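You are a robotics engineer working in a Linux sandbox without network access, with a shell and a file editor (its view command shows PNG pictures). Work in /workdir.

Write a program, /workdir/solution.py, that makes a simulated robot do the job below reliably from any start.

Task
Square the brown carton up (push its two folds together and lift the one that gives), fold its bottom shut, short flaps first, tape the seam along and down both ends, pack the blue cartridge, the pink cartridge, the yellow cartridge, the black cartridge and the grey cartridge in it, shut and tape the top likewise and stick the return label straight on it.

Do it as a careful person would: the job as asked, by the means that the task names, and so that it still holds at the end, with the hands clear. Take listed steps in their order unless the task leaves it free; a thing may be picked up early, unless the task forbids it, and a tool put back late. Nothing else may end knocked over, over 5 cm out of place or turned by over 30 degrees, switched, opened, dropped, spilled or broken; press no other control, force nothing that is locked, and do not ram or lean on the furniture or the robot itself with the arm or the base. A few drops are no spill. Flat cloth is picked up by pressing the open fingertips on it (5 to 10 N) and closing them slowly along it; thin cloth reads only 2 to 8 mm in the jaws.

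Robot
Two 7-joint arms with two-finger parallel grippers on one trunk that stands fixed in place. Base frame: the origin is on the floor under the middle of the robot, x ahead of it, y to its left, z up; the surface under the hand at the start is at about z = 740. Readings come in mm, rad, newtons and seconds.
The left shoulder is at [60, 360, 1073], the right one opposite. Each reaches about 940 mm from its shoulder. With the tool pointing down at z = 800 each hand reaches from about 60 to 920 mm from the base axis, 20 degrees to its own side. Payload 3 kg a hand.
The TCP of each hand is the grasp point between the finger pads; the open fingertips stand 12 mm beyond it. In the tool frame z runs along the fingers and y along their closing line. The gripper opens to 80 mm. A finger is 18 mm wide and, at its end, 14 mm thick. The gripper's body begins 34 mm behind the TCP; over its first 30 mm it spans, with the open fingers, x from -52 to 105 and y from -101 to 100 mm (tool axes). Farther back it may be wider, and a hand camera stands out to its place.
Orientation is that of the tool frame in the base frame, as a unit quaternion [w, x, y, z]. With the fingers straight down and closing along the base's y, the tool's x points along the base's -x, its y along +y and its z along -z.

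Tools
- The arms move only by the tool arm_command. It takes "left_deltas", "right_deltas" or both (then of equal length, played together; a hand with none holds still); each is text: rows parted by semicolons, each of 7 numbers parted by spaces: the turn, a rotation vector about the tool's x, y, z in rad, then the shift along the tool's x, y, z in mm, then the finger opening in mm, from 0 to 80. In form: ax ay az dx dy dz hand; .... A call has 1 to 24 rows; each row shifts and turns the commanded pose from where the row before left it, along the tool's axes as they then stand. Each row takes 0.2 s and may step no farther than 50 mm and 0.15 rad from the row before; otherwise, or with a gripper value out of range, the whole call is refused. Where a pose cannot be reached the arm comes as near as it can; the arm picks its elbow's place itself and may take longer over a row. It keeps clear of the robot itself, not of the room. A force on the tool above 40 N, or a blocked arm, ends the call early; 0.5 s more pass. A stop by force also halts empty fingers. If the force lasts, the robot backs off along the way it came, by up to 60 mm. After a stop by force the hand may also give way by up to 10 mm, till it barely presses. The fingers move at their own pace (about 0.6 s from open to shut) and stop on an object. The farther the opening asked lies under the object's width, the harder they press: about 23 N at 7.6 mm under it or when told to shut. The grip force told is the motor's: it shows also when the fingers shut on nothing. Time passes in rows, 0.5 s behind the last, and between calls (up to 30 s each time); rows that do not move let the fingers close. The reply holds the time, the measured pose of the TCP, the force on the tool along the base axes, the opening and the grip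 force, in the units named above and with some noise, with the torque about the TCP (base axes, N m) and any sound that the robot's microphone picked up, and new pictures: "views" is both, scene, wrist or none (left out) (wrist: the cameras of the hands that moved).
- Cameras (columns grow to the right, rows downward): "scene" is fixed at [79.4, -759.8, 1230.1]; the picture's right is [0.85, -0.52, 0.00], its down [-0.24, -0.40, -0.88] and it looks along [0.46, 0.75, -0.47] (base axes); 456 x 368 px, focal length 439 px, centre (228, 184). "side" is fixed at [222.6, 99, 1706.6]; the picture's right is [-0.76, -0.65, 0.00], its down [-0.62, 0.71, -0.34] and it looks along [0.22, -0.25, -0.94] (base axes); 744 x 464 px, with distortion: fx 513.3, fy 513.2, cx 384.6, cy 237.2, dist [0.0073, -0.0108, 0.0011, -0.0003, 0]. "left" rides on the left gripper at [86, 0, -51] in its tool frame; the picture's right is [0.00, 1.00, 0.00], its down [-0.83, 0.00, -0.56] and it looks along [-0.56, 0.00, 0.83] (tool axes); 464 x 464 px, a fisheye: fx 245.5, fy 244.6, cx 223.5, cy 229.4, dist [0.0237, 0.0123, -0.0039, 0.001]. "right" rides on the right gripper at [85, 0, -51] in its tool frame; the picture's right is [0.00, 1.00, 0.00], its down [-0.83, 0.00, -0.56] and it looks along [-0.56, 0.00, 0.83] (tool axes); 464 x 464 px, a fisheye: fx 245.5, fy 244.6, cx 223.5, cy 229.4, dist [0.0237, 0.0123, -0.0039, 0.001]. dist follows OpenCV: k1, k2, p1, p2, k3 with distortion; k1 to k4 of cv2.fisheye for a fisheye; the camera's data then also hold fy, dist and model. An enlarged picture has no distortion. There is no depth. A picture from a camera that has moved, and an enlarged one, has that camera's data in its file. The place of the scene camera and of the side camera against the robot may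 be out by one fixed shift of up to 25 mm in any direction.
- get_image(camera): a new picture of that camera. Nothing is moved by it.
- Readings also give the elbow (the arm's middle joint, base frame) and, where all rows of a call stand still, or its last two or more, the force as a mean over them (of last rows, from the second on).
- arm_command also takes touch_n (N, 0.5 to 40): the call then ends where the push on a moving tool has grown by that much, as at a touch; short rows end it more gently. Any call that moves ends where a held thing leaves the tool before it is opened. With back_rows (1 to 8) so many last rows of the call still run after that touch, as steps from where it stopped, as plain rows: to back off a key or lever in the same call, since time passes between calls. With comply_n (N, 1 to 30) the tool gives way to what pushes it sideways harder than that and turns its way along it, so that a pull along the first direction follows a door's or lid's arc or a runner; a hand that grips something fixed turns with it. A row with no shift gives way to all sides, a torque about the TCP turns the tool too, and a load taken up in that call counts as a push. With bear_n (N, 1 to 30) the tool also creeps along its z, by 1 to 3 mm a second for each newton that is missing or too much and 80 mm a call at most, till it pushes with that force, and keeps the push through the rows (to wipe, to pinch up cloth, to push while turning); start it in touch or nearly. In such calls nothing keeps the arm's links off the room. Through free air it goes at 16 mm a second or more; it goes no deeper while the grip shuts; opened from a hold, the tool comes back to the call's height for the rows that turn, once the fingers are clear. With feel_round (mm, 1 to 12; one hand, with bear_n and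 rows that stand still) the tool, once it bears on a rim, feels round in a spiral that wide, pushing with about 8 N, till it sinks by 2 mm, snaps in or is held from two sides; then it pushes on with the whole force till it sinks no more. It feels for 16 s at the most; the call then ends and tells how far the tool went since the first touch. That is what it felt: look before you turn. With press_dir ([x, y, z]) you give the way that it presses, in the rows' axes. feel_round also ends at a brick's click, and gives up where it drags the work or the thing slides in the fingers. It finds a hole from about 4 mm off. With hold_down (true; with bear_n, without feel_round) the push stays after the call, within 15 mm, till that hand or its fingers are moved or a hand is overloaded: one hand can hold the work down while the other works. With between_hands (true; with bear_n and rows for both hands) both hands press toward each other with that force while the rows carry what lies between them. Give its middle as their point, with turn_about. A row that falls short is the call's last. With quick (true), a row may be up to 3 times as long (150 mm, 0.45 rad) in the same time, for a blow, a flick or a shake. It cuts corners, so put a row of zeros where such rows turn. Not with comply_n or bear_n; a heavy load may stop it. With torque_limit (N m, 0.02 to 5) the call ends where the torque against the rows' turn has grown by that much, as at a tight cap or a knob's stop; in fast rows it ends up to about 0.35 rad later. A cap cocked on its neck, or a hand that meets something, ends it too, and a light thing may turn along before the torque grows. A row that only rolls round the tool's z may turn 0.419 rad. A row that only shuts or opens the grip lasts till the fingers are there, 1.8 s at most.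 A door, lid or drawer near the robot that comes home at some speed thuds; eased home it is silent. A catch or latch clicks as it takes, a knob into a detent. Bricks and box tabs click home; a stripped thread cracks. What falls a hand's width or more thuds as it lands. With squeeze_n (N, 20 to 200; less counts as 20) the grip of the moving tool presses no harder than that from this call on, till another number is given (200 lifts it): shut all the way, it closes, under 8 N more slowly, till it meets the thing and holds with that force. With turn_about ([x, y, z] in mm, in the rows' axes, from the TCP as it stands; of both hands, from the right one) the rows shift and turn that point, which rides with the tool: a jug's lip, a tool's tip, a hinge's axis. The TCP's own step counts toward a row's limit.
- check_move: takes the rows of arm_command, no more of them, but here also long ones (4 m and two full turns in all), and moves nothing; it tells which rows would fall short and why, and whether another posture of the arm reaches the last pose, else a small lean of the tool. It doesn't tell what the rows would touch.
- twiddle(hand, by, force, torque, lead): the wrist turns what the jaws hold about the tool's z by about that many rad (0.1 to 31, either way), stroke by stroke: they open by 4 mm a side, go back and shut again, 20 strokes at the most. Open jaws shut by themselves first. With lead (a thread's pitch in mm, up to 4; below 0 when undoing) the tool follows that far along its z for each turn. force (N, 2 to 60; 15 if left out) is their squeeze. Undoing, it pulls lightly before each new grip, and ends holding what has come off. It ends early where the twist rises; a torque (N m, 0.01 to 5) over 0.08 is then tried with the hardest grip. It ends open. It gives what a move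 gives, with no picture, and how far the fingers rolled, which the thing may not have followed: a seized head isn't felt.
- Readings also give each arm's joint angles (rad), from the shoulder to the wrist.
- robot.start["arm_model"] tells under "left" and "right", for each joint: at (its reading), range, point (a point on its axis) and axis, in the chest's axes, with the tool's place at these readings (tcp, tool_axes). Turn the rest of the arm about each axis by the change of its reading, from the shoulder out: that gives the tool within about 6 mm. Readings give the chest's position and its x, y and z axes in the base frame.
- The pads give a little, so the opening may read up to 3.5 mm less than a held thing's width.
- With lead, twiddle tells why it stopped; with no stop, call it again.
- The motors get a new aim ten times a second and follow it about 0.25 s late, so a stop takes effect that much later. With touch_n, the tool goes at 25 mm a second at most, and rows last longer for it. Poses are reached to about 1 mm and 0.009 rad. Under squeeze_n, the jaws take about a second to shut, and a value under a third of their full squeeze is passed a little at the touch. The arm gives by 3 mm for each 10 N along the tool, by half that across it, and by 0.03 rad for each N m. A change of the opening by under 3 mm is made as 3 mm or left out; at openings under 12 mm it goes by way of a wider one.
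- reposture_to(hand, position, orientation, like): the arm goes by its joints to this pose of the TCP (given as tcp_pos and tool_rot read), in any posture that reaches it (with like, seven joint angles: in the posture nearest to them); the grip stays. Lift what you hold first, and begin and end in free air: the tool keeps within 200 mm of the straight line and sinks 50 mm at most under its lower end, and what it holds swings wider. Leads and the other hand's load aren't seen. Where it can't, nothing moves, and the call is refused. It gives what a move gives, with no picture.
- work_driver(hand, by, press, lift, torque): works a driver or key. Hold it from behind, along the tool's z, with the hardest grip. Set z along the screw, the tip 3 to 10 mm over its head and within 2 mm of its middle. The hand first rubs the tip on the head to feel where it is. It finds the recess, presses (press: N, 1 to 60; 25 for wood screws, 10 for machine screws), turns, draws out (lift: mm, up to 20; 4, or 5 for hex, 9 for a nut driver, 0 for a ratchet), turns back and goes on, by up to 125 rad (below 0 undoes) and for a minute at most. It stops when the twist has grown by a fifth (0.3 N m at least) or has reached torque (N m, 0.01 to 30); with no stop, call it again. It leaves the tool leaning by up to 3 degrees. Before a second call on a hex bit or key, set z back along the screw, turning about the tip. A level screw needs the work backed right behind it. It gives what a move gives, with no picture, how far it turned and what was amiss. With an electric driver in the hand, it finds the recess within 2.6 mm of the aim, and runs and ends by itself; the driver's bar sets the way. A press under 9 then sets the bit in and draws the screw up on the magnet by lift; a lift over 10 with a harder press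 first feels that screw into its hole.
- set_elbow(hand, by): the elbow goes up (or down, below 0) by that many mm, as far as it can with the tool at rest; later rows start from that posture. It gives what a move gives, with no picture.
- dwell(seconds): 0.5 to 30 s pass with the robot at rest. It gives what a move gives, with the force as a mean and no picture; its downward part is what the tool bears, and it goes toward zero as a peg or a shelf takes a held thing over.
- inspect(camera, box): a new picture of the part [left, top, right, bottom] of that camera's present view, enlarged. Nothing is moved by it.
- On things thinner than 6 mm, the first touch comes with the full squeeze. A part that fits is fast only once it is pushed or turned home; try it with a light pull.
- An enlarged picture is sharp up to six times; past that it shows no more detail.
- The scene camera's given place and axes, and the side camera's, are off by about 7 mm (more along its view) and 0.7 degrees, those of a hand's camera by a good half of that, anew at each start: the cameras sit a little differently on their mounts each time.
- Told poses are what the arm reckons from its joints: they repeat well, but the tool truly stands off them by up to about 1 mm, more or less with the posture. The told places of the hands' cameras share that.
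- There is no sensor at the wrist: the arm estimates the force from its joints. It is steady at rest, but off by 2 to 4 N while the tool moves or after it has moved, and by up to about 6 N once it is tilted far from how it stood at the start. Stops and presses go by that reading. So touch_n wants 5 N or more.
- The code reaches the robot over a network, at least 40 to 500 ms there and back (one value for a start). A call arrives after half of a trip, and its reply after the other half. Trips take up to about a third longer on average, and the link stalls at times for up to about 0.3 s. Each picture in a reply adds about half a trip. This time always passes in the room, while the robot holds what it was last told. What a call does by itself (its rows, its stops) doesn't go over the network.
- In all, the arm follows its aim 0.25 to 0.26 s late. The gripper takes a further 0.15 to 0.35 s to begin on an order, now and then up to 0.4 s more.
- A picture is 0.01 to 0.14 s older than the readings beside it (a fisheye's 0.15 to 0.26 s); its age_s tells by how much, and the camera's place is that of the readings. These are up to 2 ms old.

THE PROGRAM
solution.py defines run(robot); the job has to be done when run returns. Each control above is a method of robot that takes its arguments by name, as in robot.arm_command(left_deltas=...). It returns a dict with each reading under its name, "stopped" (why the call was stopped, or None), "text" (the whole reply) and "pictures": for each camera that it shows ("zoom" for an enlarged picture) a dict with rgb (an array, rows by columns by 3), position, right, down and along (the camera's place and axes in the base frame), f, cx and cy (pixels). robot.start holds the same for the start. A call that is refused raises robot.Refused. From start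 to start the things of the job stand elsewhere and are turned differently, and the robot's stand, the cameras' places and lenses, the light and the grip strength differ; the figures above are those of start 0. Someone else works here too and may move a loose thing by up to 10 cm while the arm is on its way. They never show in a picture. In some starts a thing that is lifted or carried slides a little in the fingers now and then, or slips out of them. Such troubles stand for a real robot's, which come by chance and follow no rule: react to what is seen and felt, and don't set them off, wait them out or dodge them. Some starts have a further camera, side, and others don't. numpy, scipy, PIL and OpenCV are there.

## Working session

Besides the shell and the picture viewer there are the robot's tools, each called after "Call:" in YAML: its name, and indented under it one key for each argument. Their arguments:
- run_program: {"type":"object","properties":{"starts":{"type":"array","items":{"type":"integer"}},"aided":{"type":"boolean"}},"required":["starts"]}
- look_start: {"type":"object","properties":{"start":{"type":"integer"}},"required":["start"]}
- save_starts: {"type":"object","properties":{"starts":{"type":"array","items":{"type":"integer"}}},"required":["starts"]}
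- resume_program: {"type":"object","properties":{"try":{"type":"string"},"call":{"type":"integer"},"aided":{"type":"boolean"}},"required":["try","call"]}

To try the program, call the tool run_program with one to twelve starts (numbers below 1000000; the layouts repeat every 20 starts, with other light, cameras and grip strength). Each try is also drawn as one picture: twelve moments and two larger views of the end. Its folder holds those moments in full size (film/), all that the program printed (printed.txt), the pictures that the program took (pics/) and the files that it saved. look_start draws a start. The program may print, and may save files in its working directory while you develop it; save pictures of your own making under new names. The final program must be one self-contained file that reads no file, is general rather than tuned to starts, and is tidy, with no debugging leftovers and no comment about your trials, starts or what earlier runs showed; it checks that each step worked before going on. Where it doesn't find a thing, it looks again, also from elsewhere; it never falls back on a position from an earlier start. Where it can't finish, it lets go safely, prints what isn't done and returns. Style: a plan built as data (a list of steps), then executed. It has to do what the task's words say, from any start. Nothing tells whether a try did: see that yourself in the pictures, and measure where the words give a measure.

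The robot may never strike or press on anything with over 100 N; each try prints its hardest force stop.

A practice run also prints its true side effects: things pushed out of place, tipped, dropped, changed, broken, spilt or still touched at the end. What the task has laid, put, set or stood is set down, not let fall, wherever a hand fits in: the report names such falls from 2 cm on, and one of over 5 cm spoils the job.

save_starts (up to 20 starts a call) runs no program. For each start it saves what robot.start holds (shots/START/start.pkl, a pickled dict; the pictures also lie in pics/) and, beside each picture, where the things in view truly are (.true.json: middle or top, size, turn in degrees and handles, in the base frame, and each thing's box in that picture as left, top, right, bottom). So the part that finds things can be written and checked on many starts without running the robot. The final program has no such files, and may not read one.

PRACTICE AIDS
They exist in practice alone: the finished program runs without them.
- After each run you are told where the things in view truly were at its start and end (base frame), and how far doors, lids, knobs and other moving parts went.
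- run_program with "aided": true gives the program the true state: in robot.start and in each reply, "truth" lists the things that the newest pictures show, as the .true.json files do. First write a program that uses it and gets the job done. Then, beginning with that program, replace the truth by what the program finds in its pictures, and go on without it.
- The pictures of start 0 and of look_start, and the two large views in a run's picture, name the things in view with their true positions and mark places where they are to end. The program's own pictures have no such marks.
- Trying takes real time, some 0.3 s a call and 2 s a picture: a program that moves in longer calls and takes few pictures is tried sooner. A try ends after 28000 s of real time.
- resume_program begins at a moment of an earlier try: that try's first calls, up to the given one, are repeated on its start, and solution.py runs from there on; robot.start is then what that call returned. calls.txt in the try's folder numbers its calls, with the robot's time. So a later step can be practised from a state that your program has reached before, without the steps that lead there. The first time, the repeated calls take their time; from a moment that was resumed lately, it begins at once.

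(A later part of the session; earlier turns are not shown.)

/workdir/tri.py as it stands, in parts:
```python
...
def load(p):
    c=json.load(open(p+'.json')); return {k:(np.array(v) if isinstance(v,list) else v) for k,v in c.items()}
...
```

View /workdir/v/bev.png

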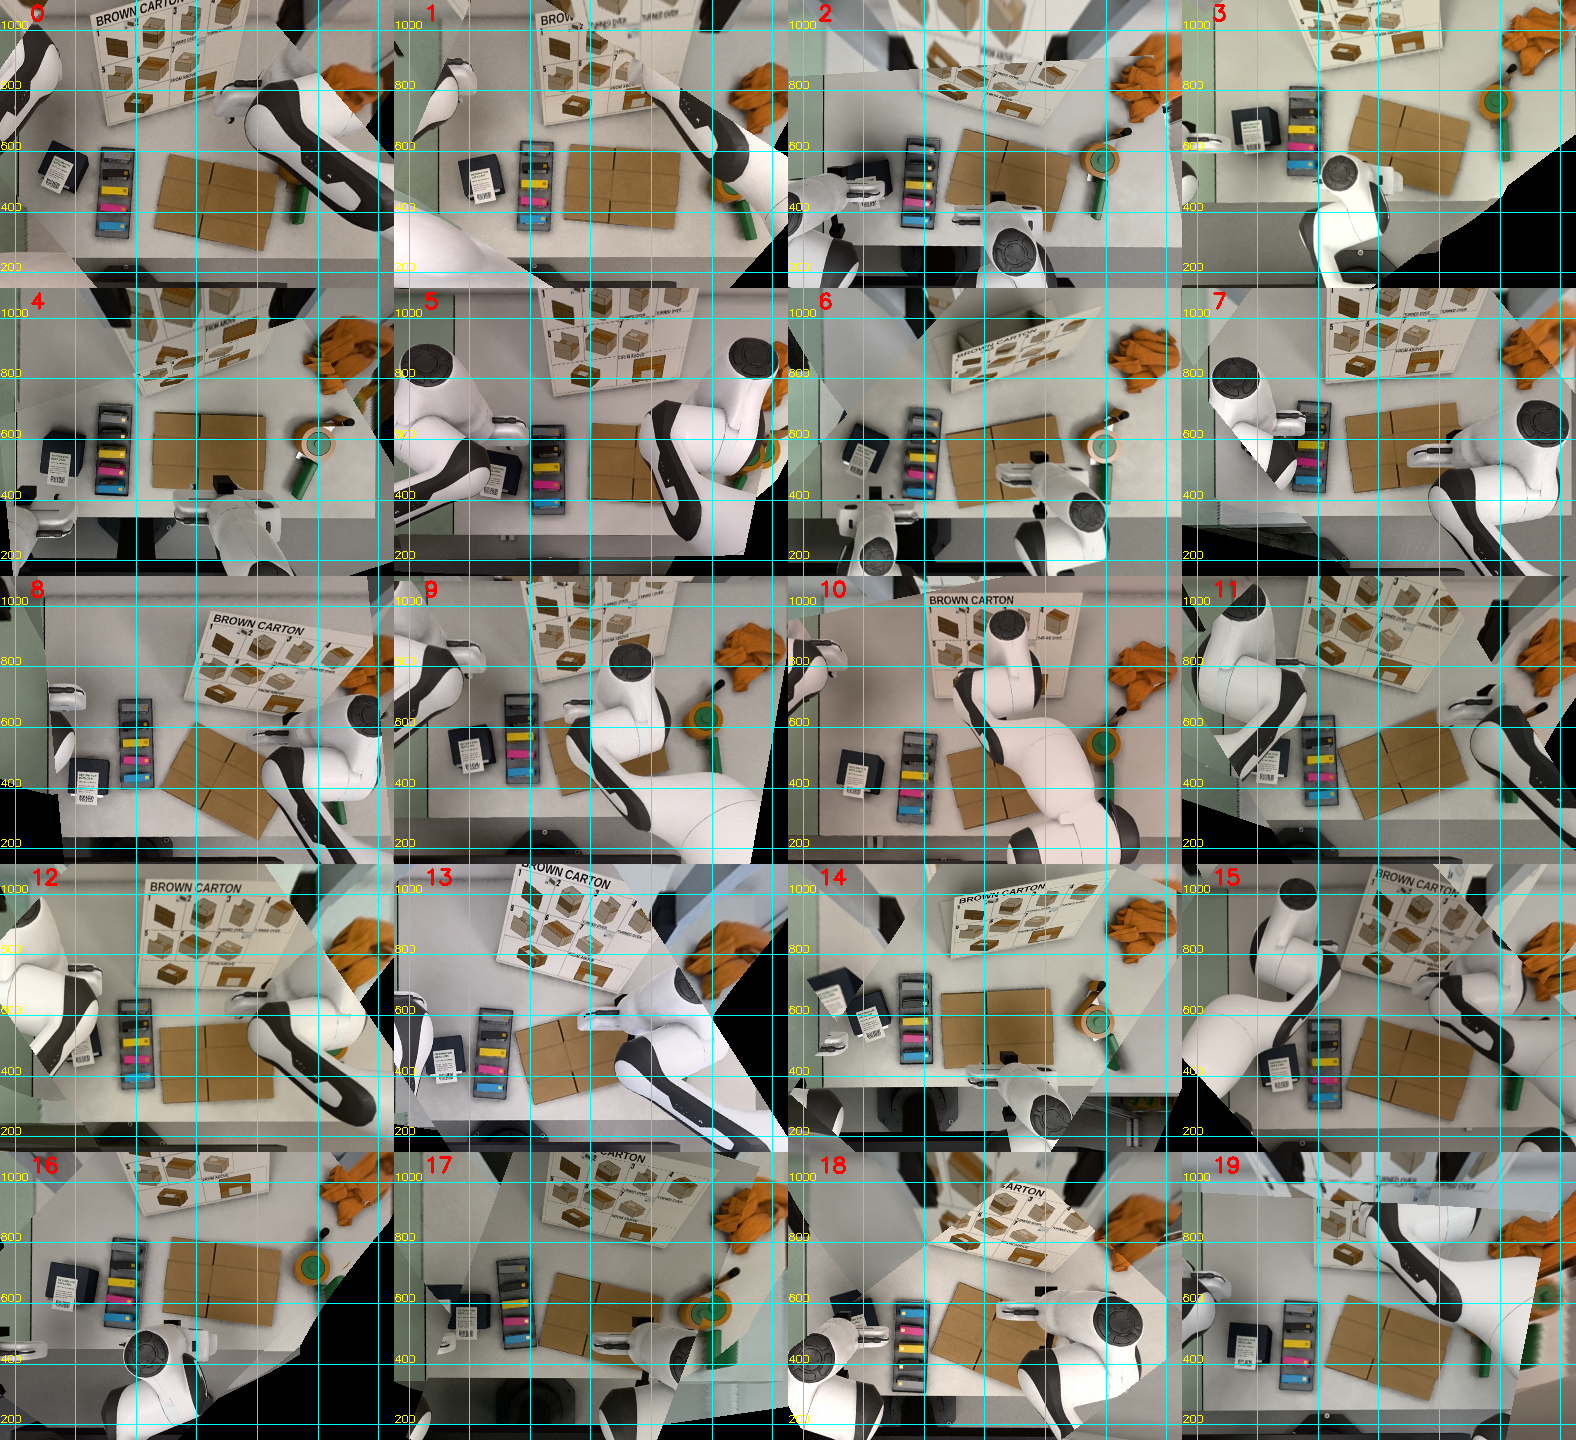

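```bash
cd /workdir; ls; cat lib0.py
```

```text
bev.py
exp1.py
exp10.py
exp11.py
exp12.py
exp2.py
exp3.py
exp4.py
exp5.py
exp6.py
exp7.py
exp8.py
exp9.py
g.py
kin.py
lib0.py
mont.py
pics
runs
shots
solution.py
start0
tri.py
v
import numpy as np, cv2, json
from scipy.spatial.transform import Rotation as Rot
np.set_printoptions(precision=1,suppress=True,linewidth=200)
D2R=np.pi/180
Z=np.array([0,0,1.])
def quat_R(q): return Rot.from_quat([q[1],q[2],q[3],q[0]]).as_matrix()
def Rax(ax,a): return Rot.from_rotvec(np.asarray(ax,float)/np.linalg.norm(ax)*a*D2R).as_matrix()
DOWN=np.diag([-1.,1,-1])
def unit(v): v=np.asarray(v,float); return v/np.linalg.norm(v)
def frame(z,y=None,x=None):
    z=unit(z)
    if y is None: y=np.cross(z,x)
    y=np.asarray(y,float); y=unit(y-z*(y@z))
    return np.column_stack([np.cross(y,z),y,z])
HANDS=('left','right')
class Bot:
    def __init__(s,robot):
        s.r=robot; s.last=robot.start; s.cmd={}; s.grip={}; s.verbose=True
        for h in HANDS:
            s.cmd[h]=s.pose(h); s.grip[h]=80. if s.last[h+'_grip_width']>79 else 0.
    def pose(s,h): return np.array(s.last[h+'_tcp_pos'],float),quat_R(s.last[h+'_tool_rot'])
    def F(s,h): return np.array(s.last[h+'_wrist_force'])
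    def T(s,h): return np.array(s.last[h+'_ft_torque'])
    def path(s,ways,step=40,rs=0.14,views='none',hold=0,**kw):
        """ways: {hand:[(p,R,g),...]} equal lengths"""
        cur={h:(*s.cmd[h],s.grip[h]) for h in ways}; rows={h:[] for h in ways}; poses={h:[] for h in ways}
        for k in range(len(next(iter(ways.values())))):
            nxt={}; n=1
            for h in ways:
                w=list(ways[h][k])+[None]*3
                nxt[h]=tuple(cur[h][i] if w[i] is None else np.array(w[i],float) for i in range(3))
                rv=Rot.from_matrix(cur[h][1].T@nxt[h][1]).as_rotvec()
                n=int(max(n,np.ceil(np.linalg.norm(nxt[h][0]-cur[h][0])/step),np.ceil(np.linalg.norm(rv)/rs)))
            for h in ways:
                p0,Rc,_=cur[h]; p,R,g=nxt[h]; rv=Rot.from_matrix(Rc.T@R).as_rotvec()
                for i in range(n):
                    rows[h].append(' '.join('%.5f'%v for v in [*rv/n,*(Rc.T@(p-p0)/n),g])); Rc=Rc@Rot.from_rotvec(rv/n).as_matrix()
            cur=nxt
        for h in ways: rows[h]+=['0 0 0 0 0 0 %.1f'%cur[h][2]]*hold
        n=len(rows[h])
        for i in range(0,n,24):
            s.last=s.r.arm_command(**{h+'_deltas':';'.join(rows[h][i:i+24]) for h in ways},views=views if i+24>=n else 'none',**kw)
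            if s.last['stopped']: break
        for h in ways:
            s.grip[h]=float(cur[h][2]); p,R=s.pose(h)
            e=p-cur[h][0]; er=Rot.from_matrix(R@cur[h][1].T).as_rotvec()/D2R
            off=np.linalg.norm(e)>12 or np.linalg.norm(er)>6
            s.cmd[h]=(p,R) if s.last['stopped'] or off or 'bear_n' in kw else cur[h][:2]
            if s.verbose or off or s.last['stopped']: print(h[0],p,'e',e,*(['er',er] if np.abs(er).max()>0.8 else []),'F',s.F(h),*(['T',np.round(s.T(h),2).tolist()] if s.verbose==2 else []),'g',s.last[h+'_grip_width'],s.last['stopped'] or '')
        return s.last
    def go(s,h,p=None,R=None,g=None,**kw): return s.path({h:[(p,R,g)]},**kw)
    def by(s,h,d,**kw): return s.go(h,s.cmd[h][0]+np.array(d,float),**kw)
    def truth(s,cam='side'):
        r=s.r.get_image(camera=cam); s.things={t['name'].replace('brown carton ',''):t for t in r['truth']}
        c=s.things.get('brown carton',{})
        print('  T',c.get('centre'),c.get('yaw'),c.get('tilt'),{''.join(w[:2] if i==0 else w[0] for i,w in enumerate(n.split())):t['now'] for n,t in s.things.items() if 'now' in t})
        return s.things
CAM_P=np.array([85.,0,-51]); CAM_R=np.column_stack([[0,1,0],[-0.8264,0,-0.563],[-0.563,0,0.8264]])
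def cam_pose(c,target,right):
    a=np.array(target,float)-c; a/=np.linalg.norm(a); r=np.array(right,float); r-=a*(r@a); r/=np.linalg.norm(r)
    Rc=np.column_stack([r,np.cross(a,r),a]); R=Rc@CAM_R.T
    R=Rot.from_matrix(R).as_matrix()
    return np.array(c,float)-R@CAM_P,R
def zoom(robot,cam,z,cx=223.5,cy=229.4):
    h=232/z
    return robot.inspect(camera=cam,box=[int(cx-h),int(cy-h),int(cx+h),int(cy+h)])
def look_at(robot,cam,P,z):
    c=robot.get_image(camera=cam)['pictures'][cam]; H,W=c['rgb'].shape[:2]
    d=P-c['position']; x,y,zz=d@c['right'],d@c['down'],d@c['along']
    t=(np.arctan2(np.hypot(x,y),zz)/np.hypot(x,y) if cam in HANDS else 1/zz)*c['f']
    w,h=W/2/z,H/2/z; cx,cy=np.clip(c['cx']+x*t,w,W-w),np.clip(c['cy']+y*t,h,H-h)
    return robot.inspect(camera=cam,box=[int(cx-w),int(cy-h),int(cx+w),int(cy+h)])
def tip(p,R,x=0,y=0,z=12): return p-R@np.array([x,y,z])
def tr(robot,b=None,cams=('scene',),which=''):
    th={}
    for c in cams: th.update({t['name'].replace('brown carton ',''):t for t in robot.get_image(camera=c)['truth']})
    c=th.get('brown carton',{})
    ab=lambda n:''.join(w[:2] if i==0 else w[0] for i,w in enumerate(n.split()))
    print(*([b.F('left'),b.F('right')] if b else []),c.get('centre'),c.get('yaw'),c.get('tilt'),' '.join('%s=%.1f'%(ab(n),t['now']) for n,t in sorted(th.items()) if 'now' in t and (n in('right wall','left wall') or 'flap' in n and (which in n or abs(t['now'])>2))))
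    return th
```

```bash
cd /workdir; cat kin.py; cat /tmp/k2.py; cat exp11.py; cat tri.py
```

```text
import numpy as np,pickle
from scipy.spatial.transform import Rotation as Rot
from scipy.optimize import least_squares
M=pickle.load(open('/workdir/shots/0/start.pkl','rb'))['arm_model']
CH=np.array([0,0,1073.])
def rod(a,t):
    K=np.array([[0,-a[2],a[1]],[a[2],0,-a[0]],[-a[1],a[0],0]]); return np.eye(3)+np.sin(t)*K+(1-np.cos(t))*K@K
AR={h:dict(at=np.array(m['at']),pt=np.array(m['point'])+CH,ax=np.array(m['axis'])/np.linalg.norm(m['axis'],axis=1)[:,None],tcp=np.array(m['tcp'])+CH,R=np.array(m['tool_axes']).T,lo=np.array(m['range'])[:,0],hi=np.array(m['range'])[:,1]) for h,m in M.items()}
def fk(h,q):
    m=AR[h]; R=np.eye(3); t=np.zeros(3); pts=[];axs=[]
    for i in range(7):
        pts.append(R@m['pt'][i]+t); axs.append(R@m['ax'][i])
        Ri=rod(m['ax'][i],q[i]-m['at'][i]); t=t+R@(m['pt'][i]-Ri@m['pt'][i]); R=R@Ri
    return R@m['tcp']+t,R@m['R'],np.array(pts),np.array(axs)
def ik(h,p,R,q0=None,it=60,center=0.0):
    m=AR[h]; q=(m['at'] if q0 is None else np.array(q0)).copy(); lo,hi=m['lo']+.02,m['hi']-.02
    for k in range(it):
        P,RR,pts,axs=fk(h,q)
        e=np.r_[(p-P)/300,Rot.from_matrix(R@RR.T).as_rotvec()]
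        if np.linalg.norm(e)<1e-3 and (k>15 or not center): break
        J=np.vstack([np.cross(axs,P-pts).T/300,axs.T]); w=np.ones(7)
        for _ in range(4):
            Jw=J*w; Ji=Jw.T@np.linalg.inv(Jw@Jw.T+1e-4*np.eye(6)); x=(2*q-lo-hi)/(hi-lo)
            dq=Ji@e-center*(np.eye(7)-Ji@Jw)@(w*x**5)*(k<it-8)
            bad=((q+dq<lo)&(q<=lo+1e-6)|(q+dq>hi)&(q>=hi-1e-6))&(w>0)
            if not bad.any(): break
            w[bad]=0
        n=np.abs(dq).max(); q=np.clip(q+dq*min(1,.3/max(n,1e-9)),lo,hi)
    return q,np.linalg.norm(e)
def margin(h,q): m=AR[h]; return np.minimum(q-m['lo'],m['hi']-q).min()
def best(h,p,R,n=12,rng=np.random.default_rng(0)):
    out=[]
    for i in range(n):
        m=AR[h]; q,e=ik(h,np.array(p,float),R,None if i==0 else rng.uniform(m['lo'],m['hi'])*.7+.3*m['at'],center=.5)
        if e<3e-3: out.append(q)
    return out
import sys; sys.path.insert(0,'/workdir')
exec(open('/workdir/lib0.py').read())
from kin import *
from scipy.spatial.transform import Slerp
np.set_printoptions(precision=2)
print(AR['right']['lo'],AR['right']['hi'])
def follow(h,q,poses,n=12):
    worst=9; 
    for (p0,R0),(p1,R1) in zip(poses[:-1],poses[1:]):
        sl=Slerp([0,1],Rot.from_matrix([R0,R1]))
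        for t in np.linspace(0,1,n)[1:]:
            q,e=ik(h,p0+(p1-p0)*t,sl(t).as_matrix(),q,center=.3,it=30)
            worst=min(worst,margin(h,q) if e<3e-3 else -e)
        print('   ',p1,q,round(worst,2),fk(h,q)[2][3].round(),fk(h,q)[2][5].round())
    return q
for psi in (-11,45,90):
    print('psi',psi)
    zt=np.array([np.cos(psi*D2R),np.sin(psi*D2R),0]); d=np.cross(Z,zt); C=np.array([435.5,-202,921.])
    def G(roller,lean):
        R=Rax(np.cross(Z,d),lean)@frame(zt,x=Z); return roller-R@np.array([-183,-34,-2.]),R
    a=np.array([np.cos(-10*D2R),np.sin(-10*D2R),0])
    g=(np.array([421.6,-520,767])+42*a,frame(-Z,x=-a))
    m=AR['right']
    follow('right',m['at'],[(m['tcp'],m['R']),g,(g[0]+Z*300,g[1]),G(C-d*126-Z*50,-45),G(C-d*113+Z*12,0),G(C+d*113+Z*12,0),G(C+d*126-Z*55,55),G(C+d*126-Z*55,30)])
def run(robot):
    b=Bot(robot); b.grip={'left':80.,'right':80.}
    a=-99*D2R; u=np.array([np.cos(a),np.sin(a),0]); w=np.cross(Z,u)
    C=np.array([435.5,-200.5,917.])
    tl=35*D2R
    def pose(s,al,rho=45,back=0):
        al*=D2R; inw=-s*w
        R=frame(-Z*np.cos(tl)+inw*np.sin(tl),x=s*u); sy=np.sign(R[:,1]@inw)
        H=C+s*w*75
        d=inw*np.sin(al)+Z*np.cos(al); o=-inw*np.cos(al)+Z*np.sin(al)
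        p=tip(H+d*rho+o*(3.5+back),R,0,sy*54,12)
        pen=min(0,(p+R@np.array([0,sy*40,12])-H)@o-3.5-back)
        return p-o*pen,R,80
    both=lambda seq,**k:{'left':[pose(-1,*x) for x in seq],'right':[pose(1,*x) for x in seq]}
    b.verbose=False
    b.path({'left':[(b.cmd['left'][0]+Z*100-u*60,)],'right':[(b.cmd['right'][0]+Z*100+u*60,)]})
    ww=both([(0,45,25)])
    b.path({h:[(ww[h][0][0]+Z*110,*ww[h][0][1:])] for h in ww}); b.path(ww,step=25)
    last=0
    for mx in (20,35,60,80,92):
        b.path(both([(t,) for t in np.arange(last,mx,7.5)]+[(mx,)]),step=6,hold=2); tr(robot,b,which='t bottom')
        if b.last['stopped']: break
        last=mx
    b.path(both([(t,) for t in np.arange(mx,15,-7.5)]),step=10,hold=2); tr(robot,b,which='t bottom')
import json,numpy as np,cv2
def load(p):
    c=json.load(open(p+'.json')); return {k:(np.array(v) if isinstance(v,list) else v) for k,v in c.items()}
def ray(c,u,v):
    x=(u-c['cx'])/c['f']; y=(v-c['cy'])/c.get('fy',c['f'])
    if c.get('model')=='fisheye':
        x,y=cv2.fisheye.undistortPoints(np.array([[[x,y]]],float),np.eye(3),np.array(c['dist'],float))[0,0]
    d=x*c['right']+y*c['down']+c['along']; return d/np.linalg.norm(d)
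def onz(c,u,v,z):
    d=ray(c,u,v); return c['position']+d*(z-c['position'][2])/d[2]
def tri(obs):
    A=np.zeros((3,3));b=np.zeros(3)
    for c,u,v in obs:
        d=ray(c,u,v);P=np.eye(3)-np.outer(d,d);A+=P;b+=P@c['position']
    p=np.linalg.solve(A,b)
    return p,[round(float(np.linalg.norm(np.cross(p-c['position'],ray(c,u,v)))),1) for c,u,v in obs]
def proj(c,P):
    d=np.atleast_2d(P)-c['position']; x=d@c['right'];y=d@c['down'];z=d@c['along']
    if c.get('model')=='fisheye':
        r=np.hypot(x,y);t=np.arctan2(r,z);k=c['dist'];td=t*(1+k[0]*t**2+k[1]*t**4+k[2]*t**6+k[3]*t**8);s=td/np.maximum(r,1e-9)
        return np.c_[c['cx']+c['f']*x*s,c['cy']+c['fy']*y*s]
    return np.c_[c['cx']+c['f']*x/z,c['cy']+c.get('fy',c['f'])*y/z]
```

View /workdir/start0/pics/000_scene.png

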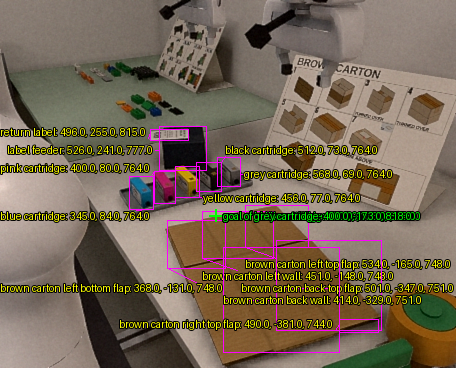

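```bash
cd /workdir; ls runs runs/026_start0 runs/026_start0/film; tail -5 runs/026_start0/calls.txt; cat shots/0/pics/000_side.true.json | python3 -c "
import json,sys
d=json.load(sys.stdin)
for t in (d if isinstance(d,list) else d.get('things',d)): print(t)"; cat exp4.py exp5.py | head -120
```

```text
runs:
002_start0
003_start0
004_start0
005_start0
006_start0
007_start0
008_start0
009_start0
010_start0
011_start0
012_start0
013_start0
014_start0
015_start0
016_start0
017_start0
018_start0
019_start0
020_start0
021_start0
022_start0
023_start0
024_start0
025_start0
026_start0

runs/026_start0:
calls.txt
film
film.png
pics
printed.txt
solution.py

runs/026_start0/film:
00_209s.png
01_223s.png
02_235s.png
03_249s.png
04_249s.png
05_251s.png
06_251s.png
07_254s.png
08_256s.png
09_258s.png
10_262s.png
11_262s.png
120 256.4 s get_image
121 258.2 s arm_command
122 258.5 s get_image
123 262.0 s arm_command
124 262.2 s get_image
{'name': 'brown carton', 'centre': [444.0, -182.0, 742.0], 'size': [220.0, 101.0, 4.0], 'yaw': -102.0, 'tilt': 0, 'foot_top_z': [740.0, 743.0]}
{'name': 'blue cartridge', 'centre': [345.0, 84.0, 764.0], 'size': [88.0, 24.0, 40.0], 'yaw': -92.0, 'tilt': 0, 'foot_top_z': [744.0, 784.0], 'box': [315, 340, 359, 385]}
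{'name': 'brown carton inside', 'top': [400.0, -173.0, 818.0], 'size': [208.0, 138.0], 'yaw': -102.0}
{'name': 'pink cartridge', 'centre': [400.0, 80.0, 764.0], 'size': [88.0, 24.0, 40.0], 'yaw': -97.0, 'tilt': 0, 'foot_top_z': [744.0, 784.0], 'box': [293, 319, 339, 362]}
{'name': 'yellow cartridge', 'centre': [456.0, 77.0, 764.0], 'size': [88.0, 24.0, 40.0], 'yaw': -93.0, 'tilt': 0, 'foot_top_z': [744.0, 784.0], 'box': [273, 297, 318, 341]}
{'name': 'black cartridge', 'centre': [512.0, 73.0, 764.0], 'size': [88.0, 24.0, 40.0], 'yaw': -91.0, 'tilt': 0, 'foot_top_z': [744.0, 784.0], 'box': [253, 276, 298, 321]}
{'name': 'grey cartridge', 'centre': [568.0, 69.0, 764.0], 'size': [88.0, 24.0, 40.0], 'yaw': -96.0, 'tilt': 0, 'foot_top_z': [744.0, 784.0], 'box': [233, 257, 279, 299]}
{'name': 'return label', 'centre': [496.0, 255.0, 815.0], 'size': [64.0, 100.0, 0.0], 'yaw': -115.0, 'tilt': 0, 'foot_top_z': [814.0, 816.0], 'box': [174, 342, 228, 413]}
{'name': 'label feeder', 'centre': [526.0, 241.0, 777.0], 'size': [120.0, 118.0, 75.0], 'yaw': -115.0, 'tilt': 0, 'foot_top_z': [740.0, 815.0], 'box': [153, 314, 248, 404]}
{'name': 'brown carton left top flap', 'centre': [534.0, -165.0, 748.0], 'handles': [[564.0, -171.0, 748.0]], 'moves': 'turns', 'axis': [0.2, 0.98, -0.03], 'pivot': [497.0, -157.0, 748.0], 'now': 0.0, 'shut_open': [90.0, 0.0], 'box': [314, 172, 393, 241]}
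{'name': 'brown carton front top flap', 'centre': [531.0, -200.0, 742.0], 'handles': [[560.0, -206.0, 742.0]], 'moves': 'turns', 'axis': [-0.2, -0.98, 0.0], 'pivot': [494.0, -192.0, 742.0], 'now': 0.0, 'shut_open': [90.0, 0.0], 'box': [314, 171, 394, 239]}
{'name': 'brown carton left wall', 'centre': [451.0, -148.0, 748.0], 'moves': 'turns', 'axis': [-0.98, 0.2, 0.0], 'pivot': [436.0, -221.0, 749.0], 'now': 2.0, 'shut_open': [90.0, 0.0], 'box': [334, 199, 423, 278]}
{'name': 'brown carton back top flap', 'centre': [501.0, -347.0, 751.0], 'handles': [[530.0, -353.0, 751.0]], 'moves': 'turns', 'axis': [0.2, 0.98, 0.0], 'pivot': [463.0, -339.0, 751.0], 'now': 0.0, 'shut_open': [90.0, 0.0], 'box': [372, 116, 474, 195]}
{'name': 'brown carton back wall', 'centre': [414.0, -329.0, 751.0], 'moves': 'turns', 'axis': [-0.98, 0.2, 0.0], 'pivot': [392.0, -437.0, 749.0], 'now': 178.0, 'shut_open': [90.0, 0.0], 'box': [393, 139, 507, 235]}
{'name': 'brown carton right top flap', 'centre': [490.0, -381.0, 744.0], 'handles': [[519.0, -387.0, 744.0]], 'moves': 'turns', 'axis': [-0.2, -0.98, 0.03], 'pivot': [453.0, -373.0, 744.0], 'now': -0.0, 'shut_open': [90.0, 0.0]}
{'name': 'brown carton left bottom flap', 'centre': [368.0, -131.0, 748.0], 'handles': [[334.0, -148.0, 749.0]], 'moves': 'turns', 'axis': [-0.2, -0.98, 0.03], 'pivot': [405.0, -138.0, 748.0], 'now': 0.0, 'shut_open': [90.0, 0.0], 'box': [364, 234, 446, 307]}
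def run(robot):
    b=Bot(robot); b.verbose=True
    P=np.array([480,-150,1000.])
    b.go('right',P,DOWN,80)
    p,R=cam_pose(np.array([480,250,1040.]),P+Z*40,[1,0,0]); b.go('left',p,R)
    look_at(robot,'left',P+Z*50+[-20,0,0],2.6)
    b.go('right',P,Rax(Z,90)@DOWN,80)
    look_at(robot,'left',P+Z*50,2.6)
    look_at(robot,'left',P+Z*15,6)
    b.go('right',g=0,hold=3)
    look_at(robot,'left',P+Z*15,6)
    b.go('right',P,Rax([1,0,0],90)@DOWN,80)
    look_at(robot,'left',P+[-20,0,0],2.6)
    b.go('right',P,DOWN,80)
    look_at(robot,'left',P+Z*15,6)
def run(robot):
    b=Bot(robot); b.grip={'left':50.,'right':50.}
    O=np.array([444,-182,740.]); a=-102*D2R; u=np.array([np.cos(a),np.sin(a),0]); w=np.cross(Z,u)
    for i in range(2):
        b.last=robot.dwell(seconds=20); print(b.F('left'),b.F('right'))
    b.truth('scene')
    for i in range(5):
        b.by('left',-u*20,step=5,hold=3); b.truth('scene')
    robot.dwell(seconds=20); b.truth('scene')
```

```bash
cd /workdir; ls -la v | head -80; cat g.py; cat exp3.py
```

```text
total 14864
drwxr-xr-x 2 agent agent    4096 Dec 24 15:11 .
drwxr-xr-x 7 agent agent    4096 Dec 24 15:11 ..
-rw-r--r-- 1 agent agent 3638081 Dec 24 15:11 bev.png
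-rw-r--r-- 1 agent agent 2717219 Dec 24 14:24 m.png
-rw-r--r-- 1 agent agent 2662753 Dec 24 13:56 m2.png
-rw-r--r-- 1 agent agent 3398002 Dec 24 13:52 scenes_a.png
-rw-r--r-- 1 agent agent 2784479 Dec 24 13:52 sides_a.png
from tri import *
import glob
fs=sorted(glob.glob('runs/013_start0/pics/*zoom.png')); P=np.array([480,-150,1000.]); out=[]
for k,f in enumerate(fs):
    c=load(f[:-4]); im=cv2.resize(cv2.imread(f),None,fx=1.3,fy=1.3,interpolation=cv2.INTER_CUBIC)
    st=10 if k in(2,3,5) else 20
    for i in range(-10,11):
        for j in range(-10,11):
            u,v=proj(c,P+[i*st,0,j*st])[0]*1.3+.15; cv2.circle(im,(int(round(u)),int(round(v))),2 if i*j==0 else 1,(0,0,255) if i*j==0 else (0,255,255),-1)
    out.append(im)
cv2.imwrite('v/m.png',np.vstack([np.hstack(out[:3]),np.hstack(out[3:])]))
def run(robot):
    b=Bot(robot); b.verbose=False; b.grip['right']=0
    O=np.array([444,-182,740.]); a=-102*D2R; u=np.array([np.cos(a),np.sin(a),0]); w=np.cross(Z,u)
    P=lambda uu,z,ww=0:O+u*uu+w*ww+Z*z
    b.by('right',Z*30)
    b.verbose=2
    RO=np.array([-183,-34,-2.]); R0=frame(-u,x=Z)
    def gun(c,phi,**kw):
        R=Rax(-u,phi)@R0; b.go('right',np.array(c)-R@RO,R,**kw)
    for phi,x0,x1 in[(-20,0,-70),(-20,90,0)]:
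        gun(P(-35,60,x0),phi,hold=3)
        gun(P(-35,30,x0),phi)
        gun(P(-35,12,x0),phi,step=2,hold=3)
        gun(P(-35,12,(x0+x1)/2),phi,step=5,hold=3)
        gun(P(-35,12,x1),phi,step=5,hold=3)
        gun(P(-35,45,x1),phi,step=5,hold=3)
        gun(P(-35,145,x1),phi,step=10,hold=3)
        look_at(robot,'side',P(-35,10,0),4)
    b.by('right',[0,-200,100]); b.truth('side')
    print([t['name'] for t in b.things.values()])
```

```bash
cd /workdir; ls runs/003_start0/pics runs/004_start0/pics runs/005_start0/pics | grep png | head -80; head -c 1500 runs/004_start0/solution.py | tail -c 100; tail -25 runs/004_start0/solution.py
```

```text
000_left.png
000_right.png
000_scene.png
000_side.png
002_zoom.png
003_zoom.png
004_zoom.png
007_zoom.png
009_zoom.png
012_zoom.png
014_zoom.png
018_zoom.png
021_zoom.png
025_zoom.png
027_zoom.png
029_zoom.png
032_zoom.png
000_left.png
000_right.png
000_scene.png
000_side.png
002_scene.png
005_side.png
000_left.png
000_right.png
000_scene.png
000_side.png
002_scene.png
005_side.png
007_scene.png
009_scene.png
011_scene.png
013_scene.png
015_scene.png
017_scene.png
019_scene.png
  w=list(ways[h][k])+[None]*3
                nxt[h]=tuple(cur[h][i] if w[i] is None else np.array(w        return s.things
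CAM_P=np.array([85.,0,-51]); CAM_R=np.column_stack([[0,1,0],[-0.8264,0,-0.563],[-0.563,0,0.8264]])
def cam_pose(c,target,right):
    a=np.array(target,float)-c; a/=np.linalg.norm(a); r=np.array(right,float); r-=a*(r@a); r/=np.linalg.norm(r)
    Rc=np.column_stack([r,np.cross(a,r),a]); R=Rc@CAM_R.T
    R=Rot.from_matrix(R).as_matrix()
    return np.array(c,float)-R@CAM_P,R
def zoom(robot,cam,z,cx=223.5,cy=229.4):
    h=232/z
    return robot.inspect(camera=cam,box=[int(cx-h),int(cy-h),int(cx+h),int(cy+h)])
def run(robot):
    b=Bot(robot)
    O=np.array([444,-182,740.]); a=-102*D2R; u=np.array([np.cos(a),np.sin(a),0]); w=np.cross(Z,u)
    RL=frame(-Z,x=-u); RR=frame(-Z,x=u)
    P=lambda uu,z,ww=0:O+u*uu+w*ww+Z*z
    b.path({'left':[(P(-128,120),RL,50)],'right':[(P(280,120),RR,50)]})
    b.path({'left':[(P(-128,14),)],'right':[(P(280,14),)]},step=20,views='scene')
    b.go('left',P(-119,14),step=3)
    b.go('right',P(272,14),step=3)
    b.truth()
    for th in [5,10,15,20,30,40]:
        b.go('right',P(110+9+150*np.cos(th*D2R)-(2 if th<12 else 0),max(14,3+150*np.sin(th*D2R)-2)),step=3,hold=3)
        print('   FL',b.F('left'))
        b.truth('scene')
    b.by('right',u*45,step=5,hold=3); b.truth('scene')
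```

```bash
cd /workdir; cat mont.py; python3 mont.py v/m.png 4 440 runs/003_start0/pics/0*zoom.png
```

```text
import sys,cv2,numpy as np
def mont(files,out,cols=3,w=None,label=True):
    ims=[cv2.imread(f) for f in files]
    H=max(i.shape[0] for i in ims); W=max(i.shape[1] for i in ims)
    if w: H=int(H*w/W); W0=W; W=w
    cells=[]
    for f,i in zip(files,ims):
        if w: 
            s=min(W/i.shape[1],H/i.shape[0]); i=cv2.resize(i,None,fx=s,fy=s,interpolation=cv2.INTER_AREA if s<1 else cv2.INTER_CUBIC)
        c=np.zeros((H,W,3),np.uint8); i=i[:H,:W]; c[:i.shape[0],:i.shape[1]]=i
        if label: cv2.putText(c,f.split('/')[-1][:-4],(3,14),0,0.45,(0,255,255),1)
        cells.append(c)
    while len(cells)%cols: cells.append(np.zeros((H,W,3),np.uint8))
    cv2.imwrite(out,np.vstack([np.hstack(cells[i:i+cols]) for i in range(0,len(cells),cols)]))
if __name__=='__main__':
    mont(sys.argv[4:],sys.argv[1],int(sys.argv[2]),int(sys.argv[3]) or None)
```

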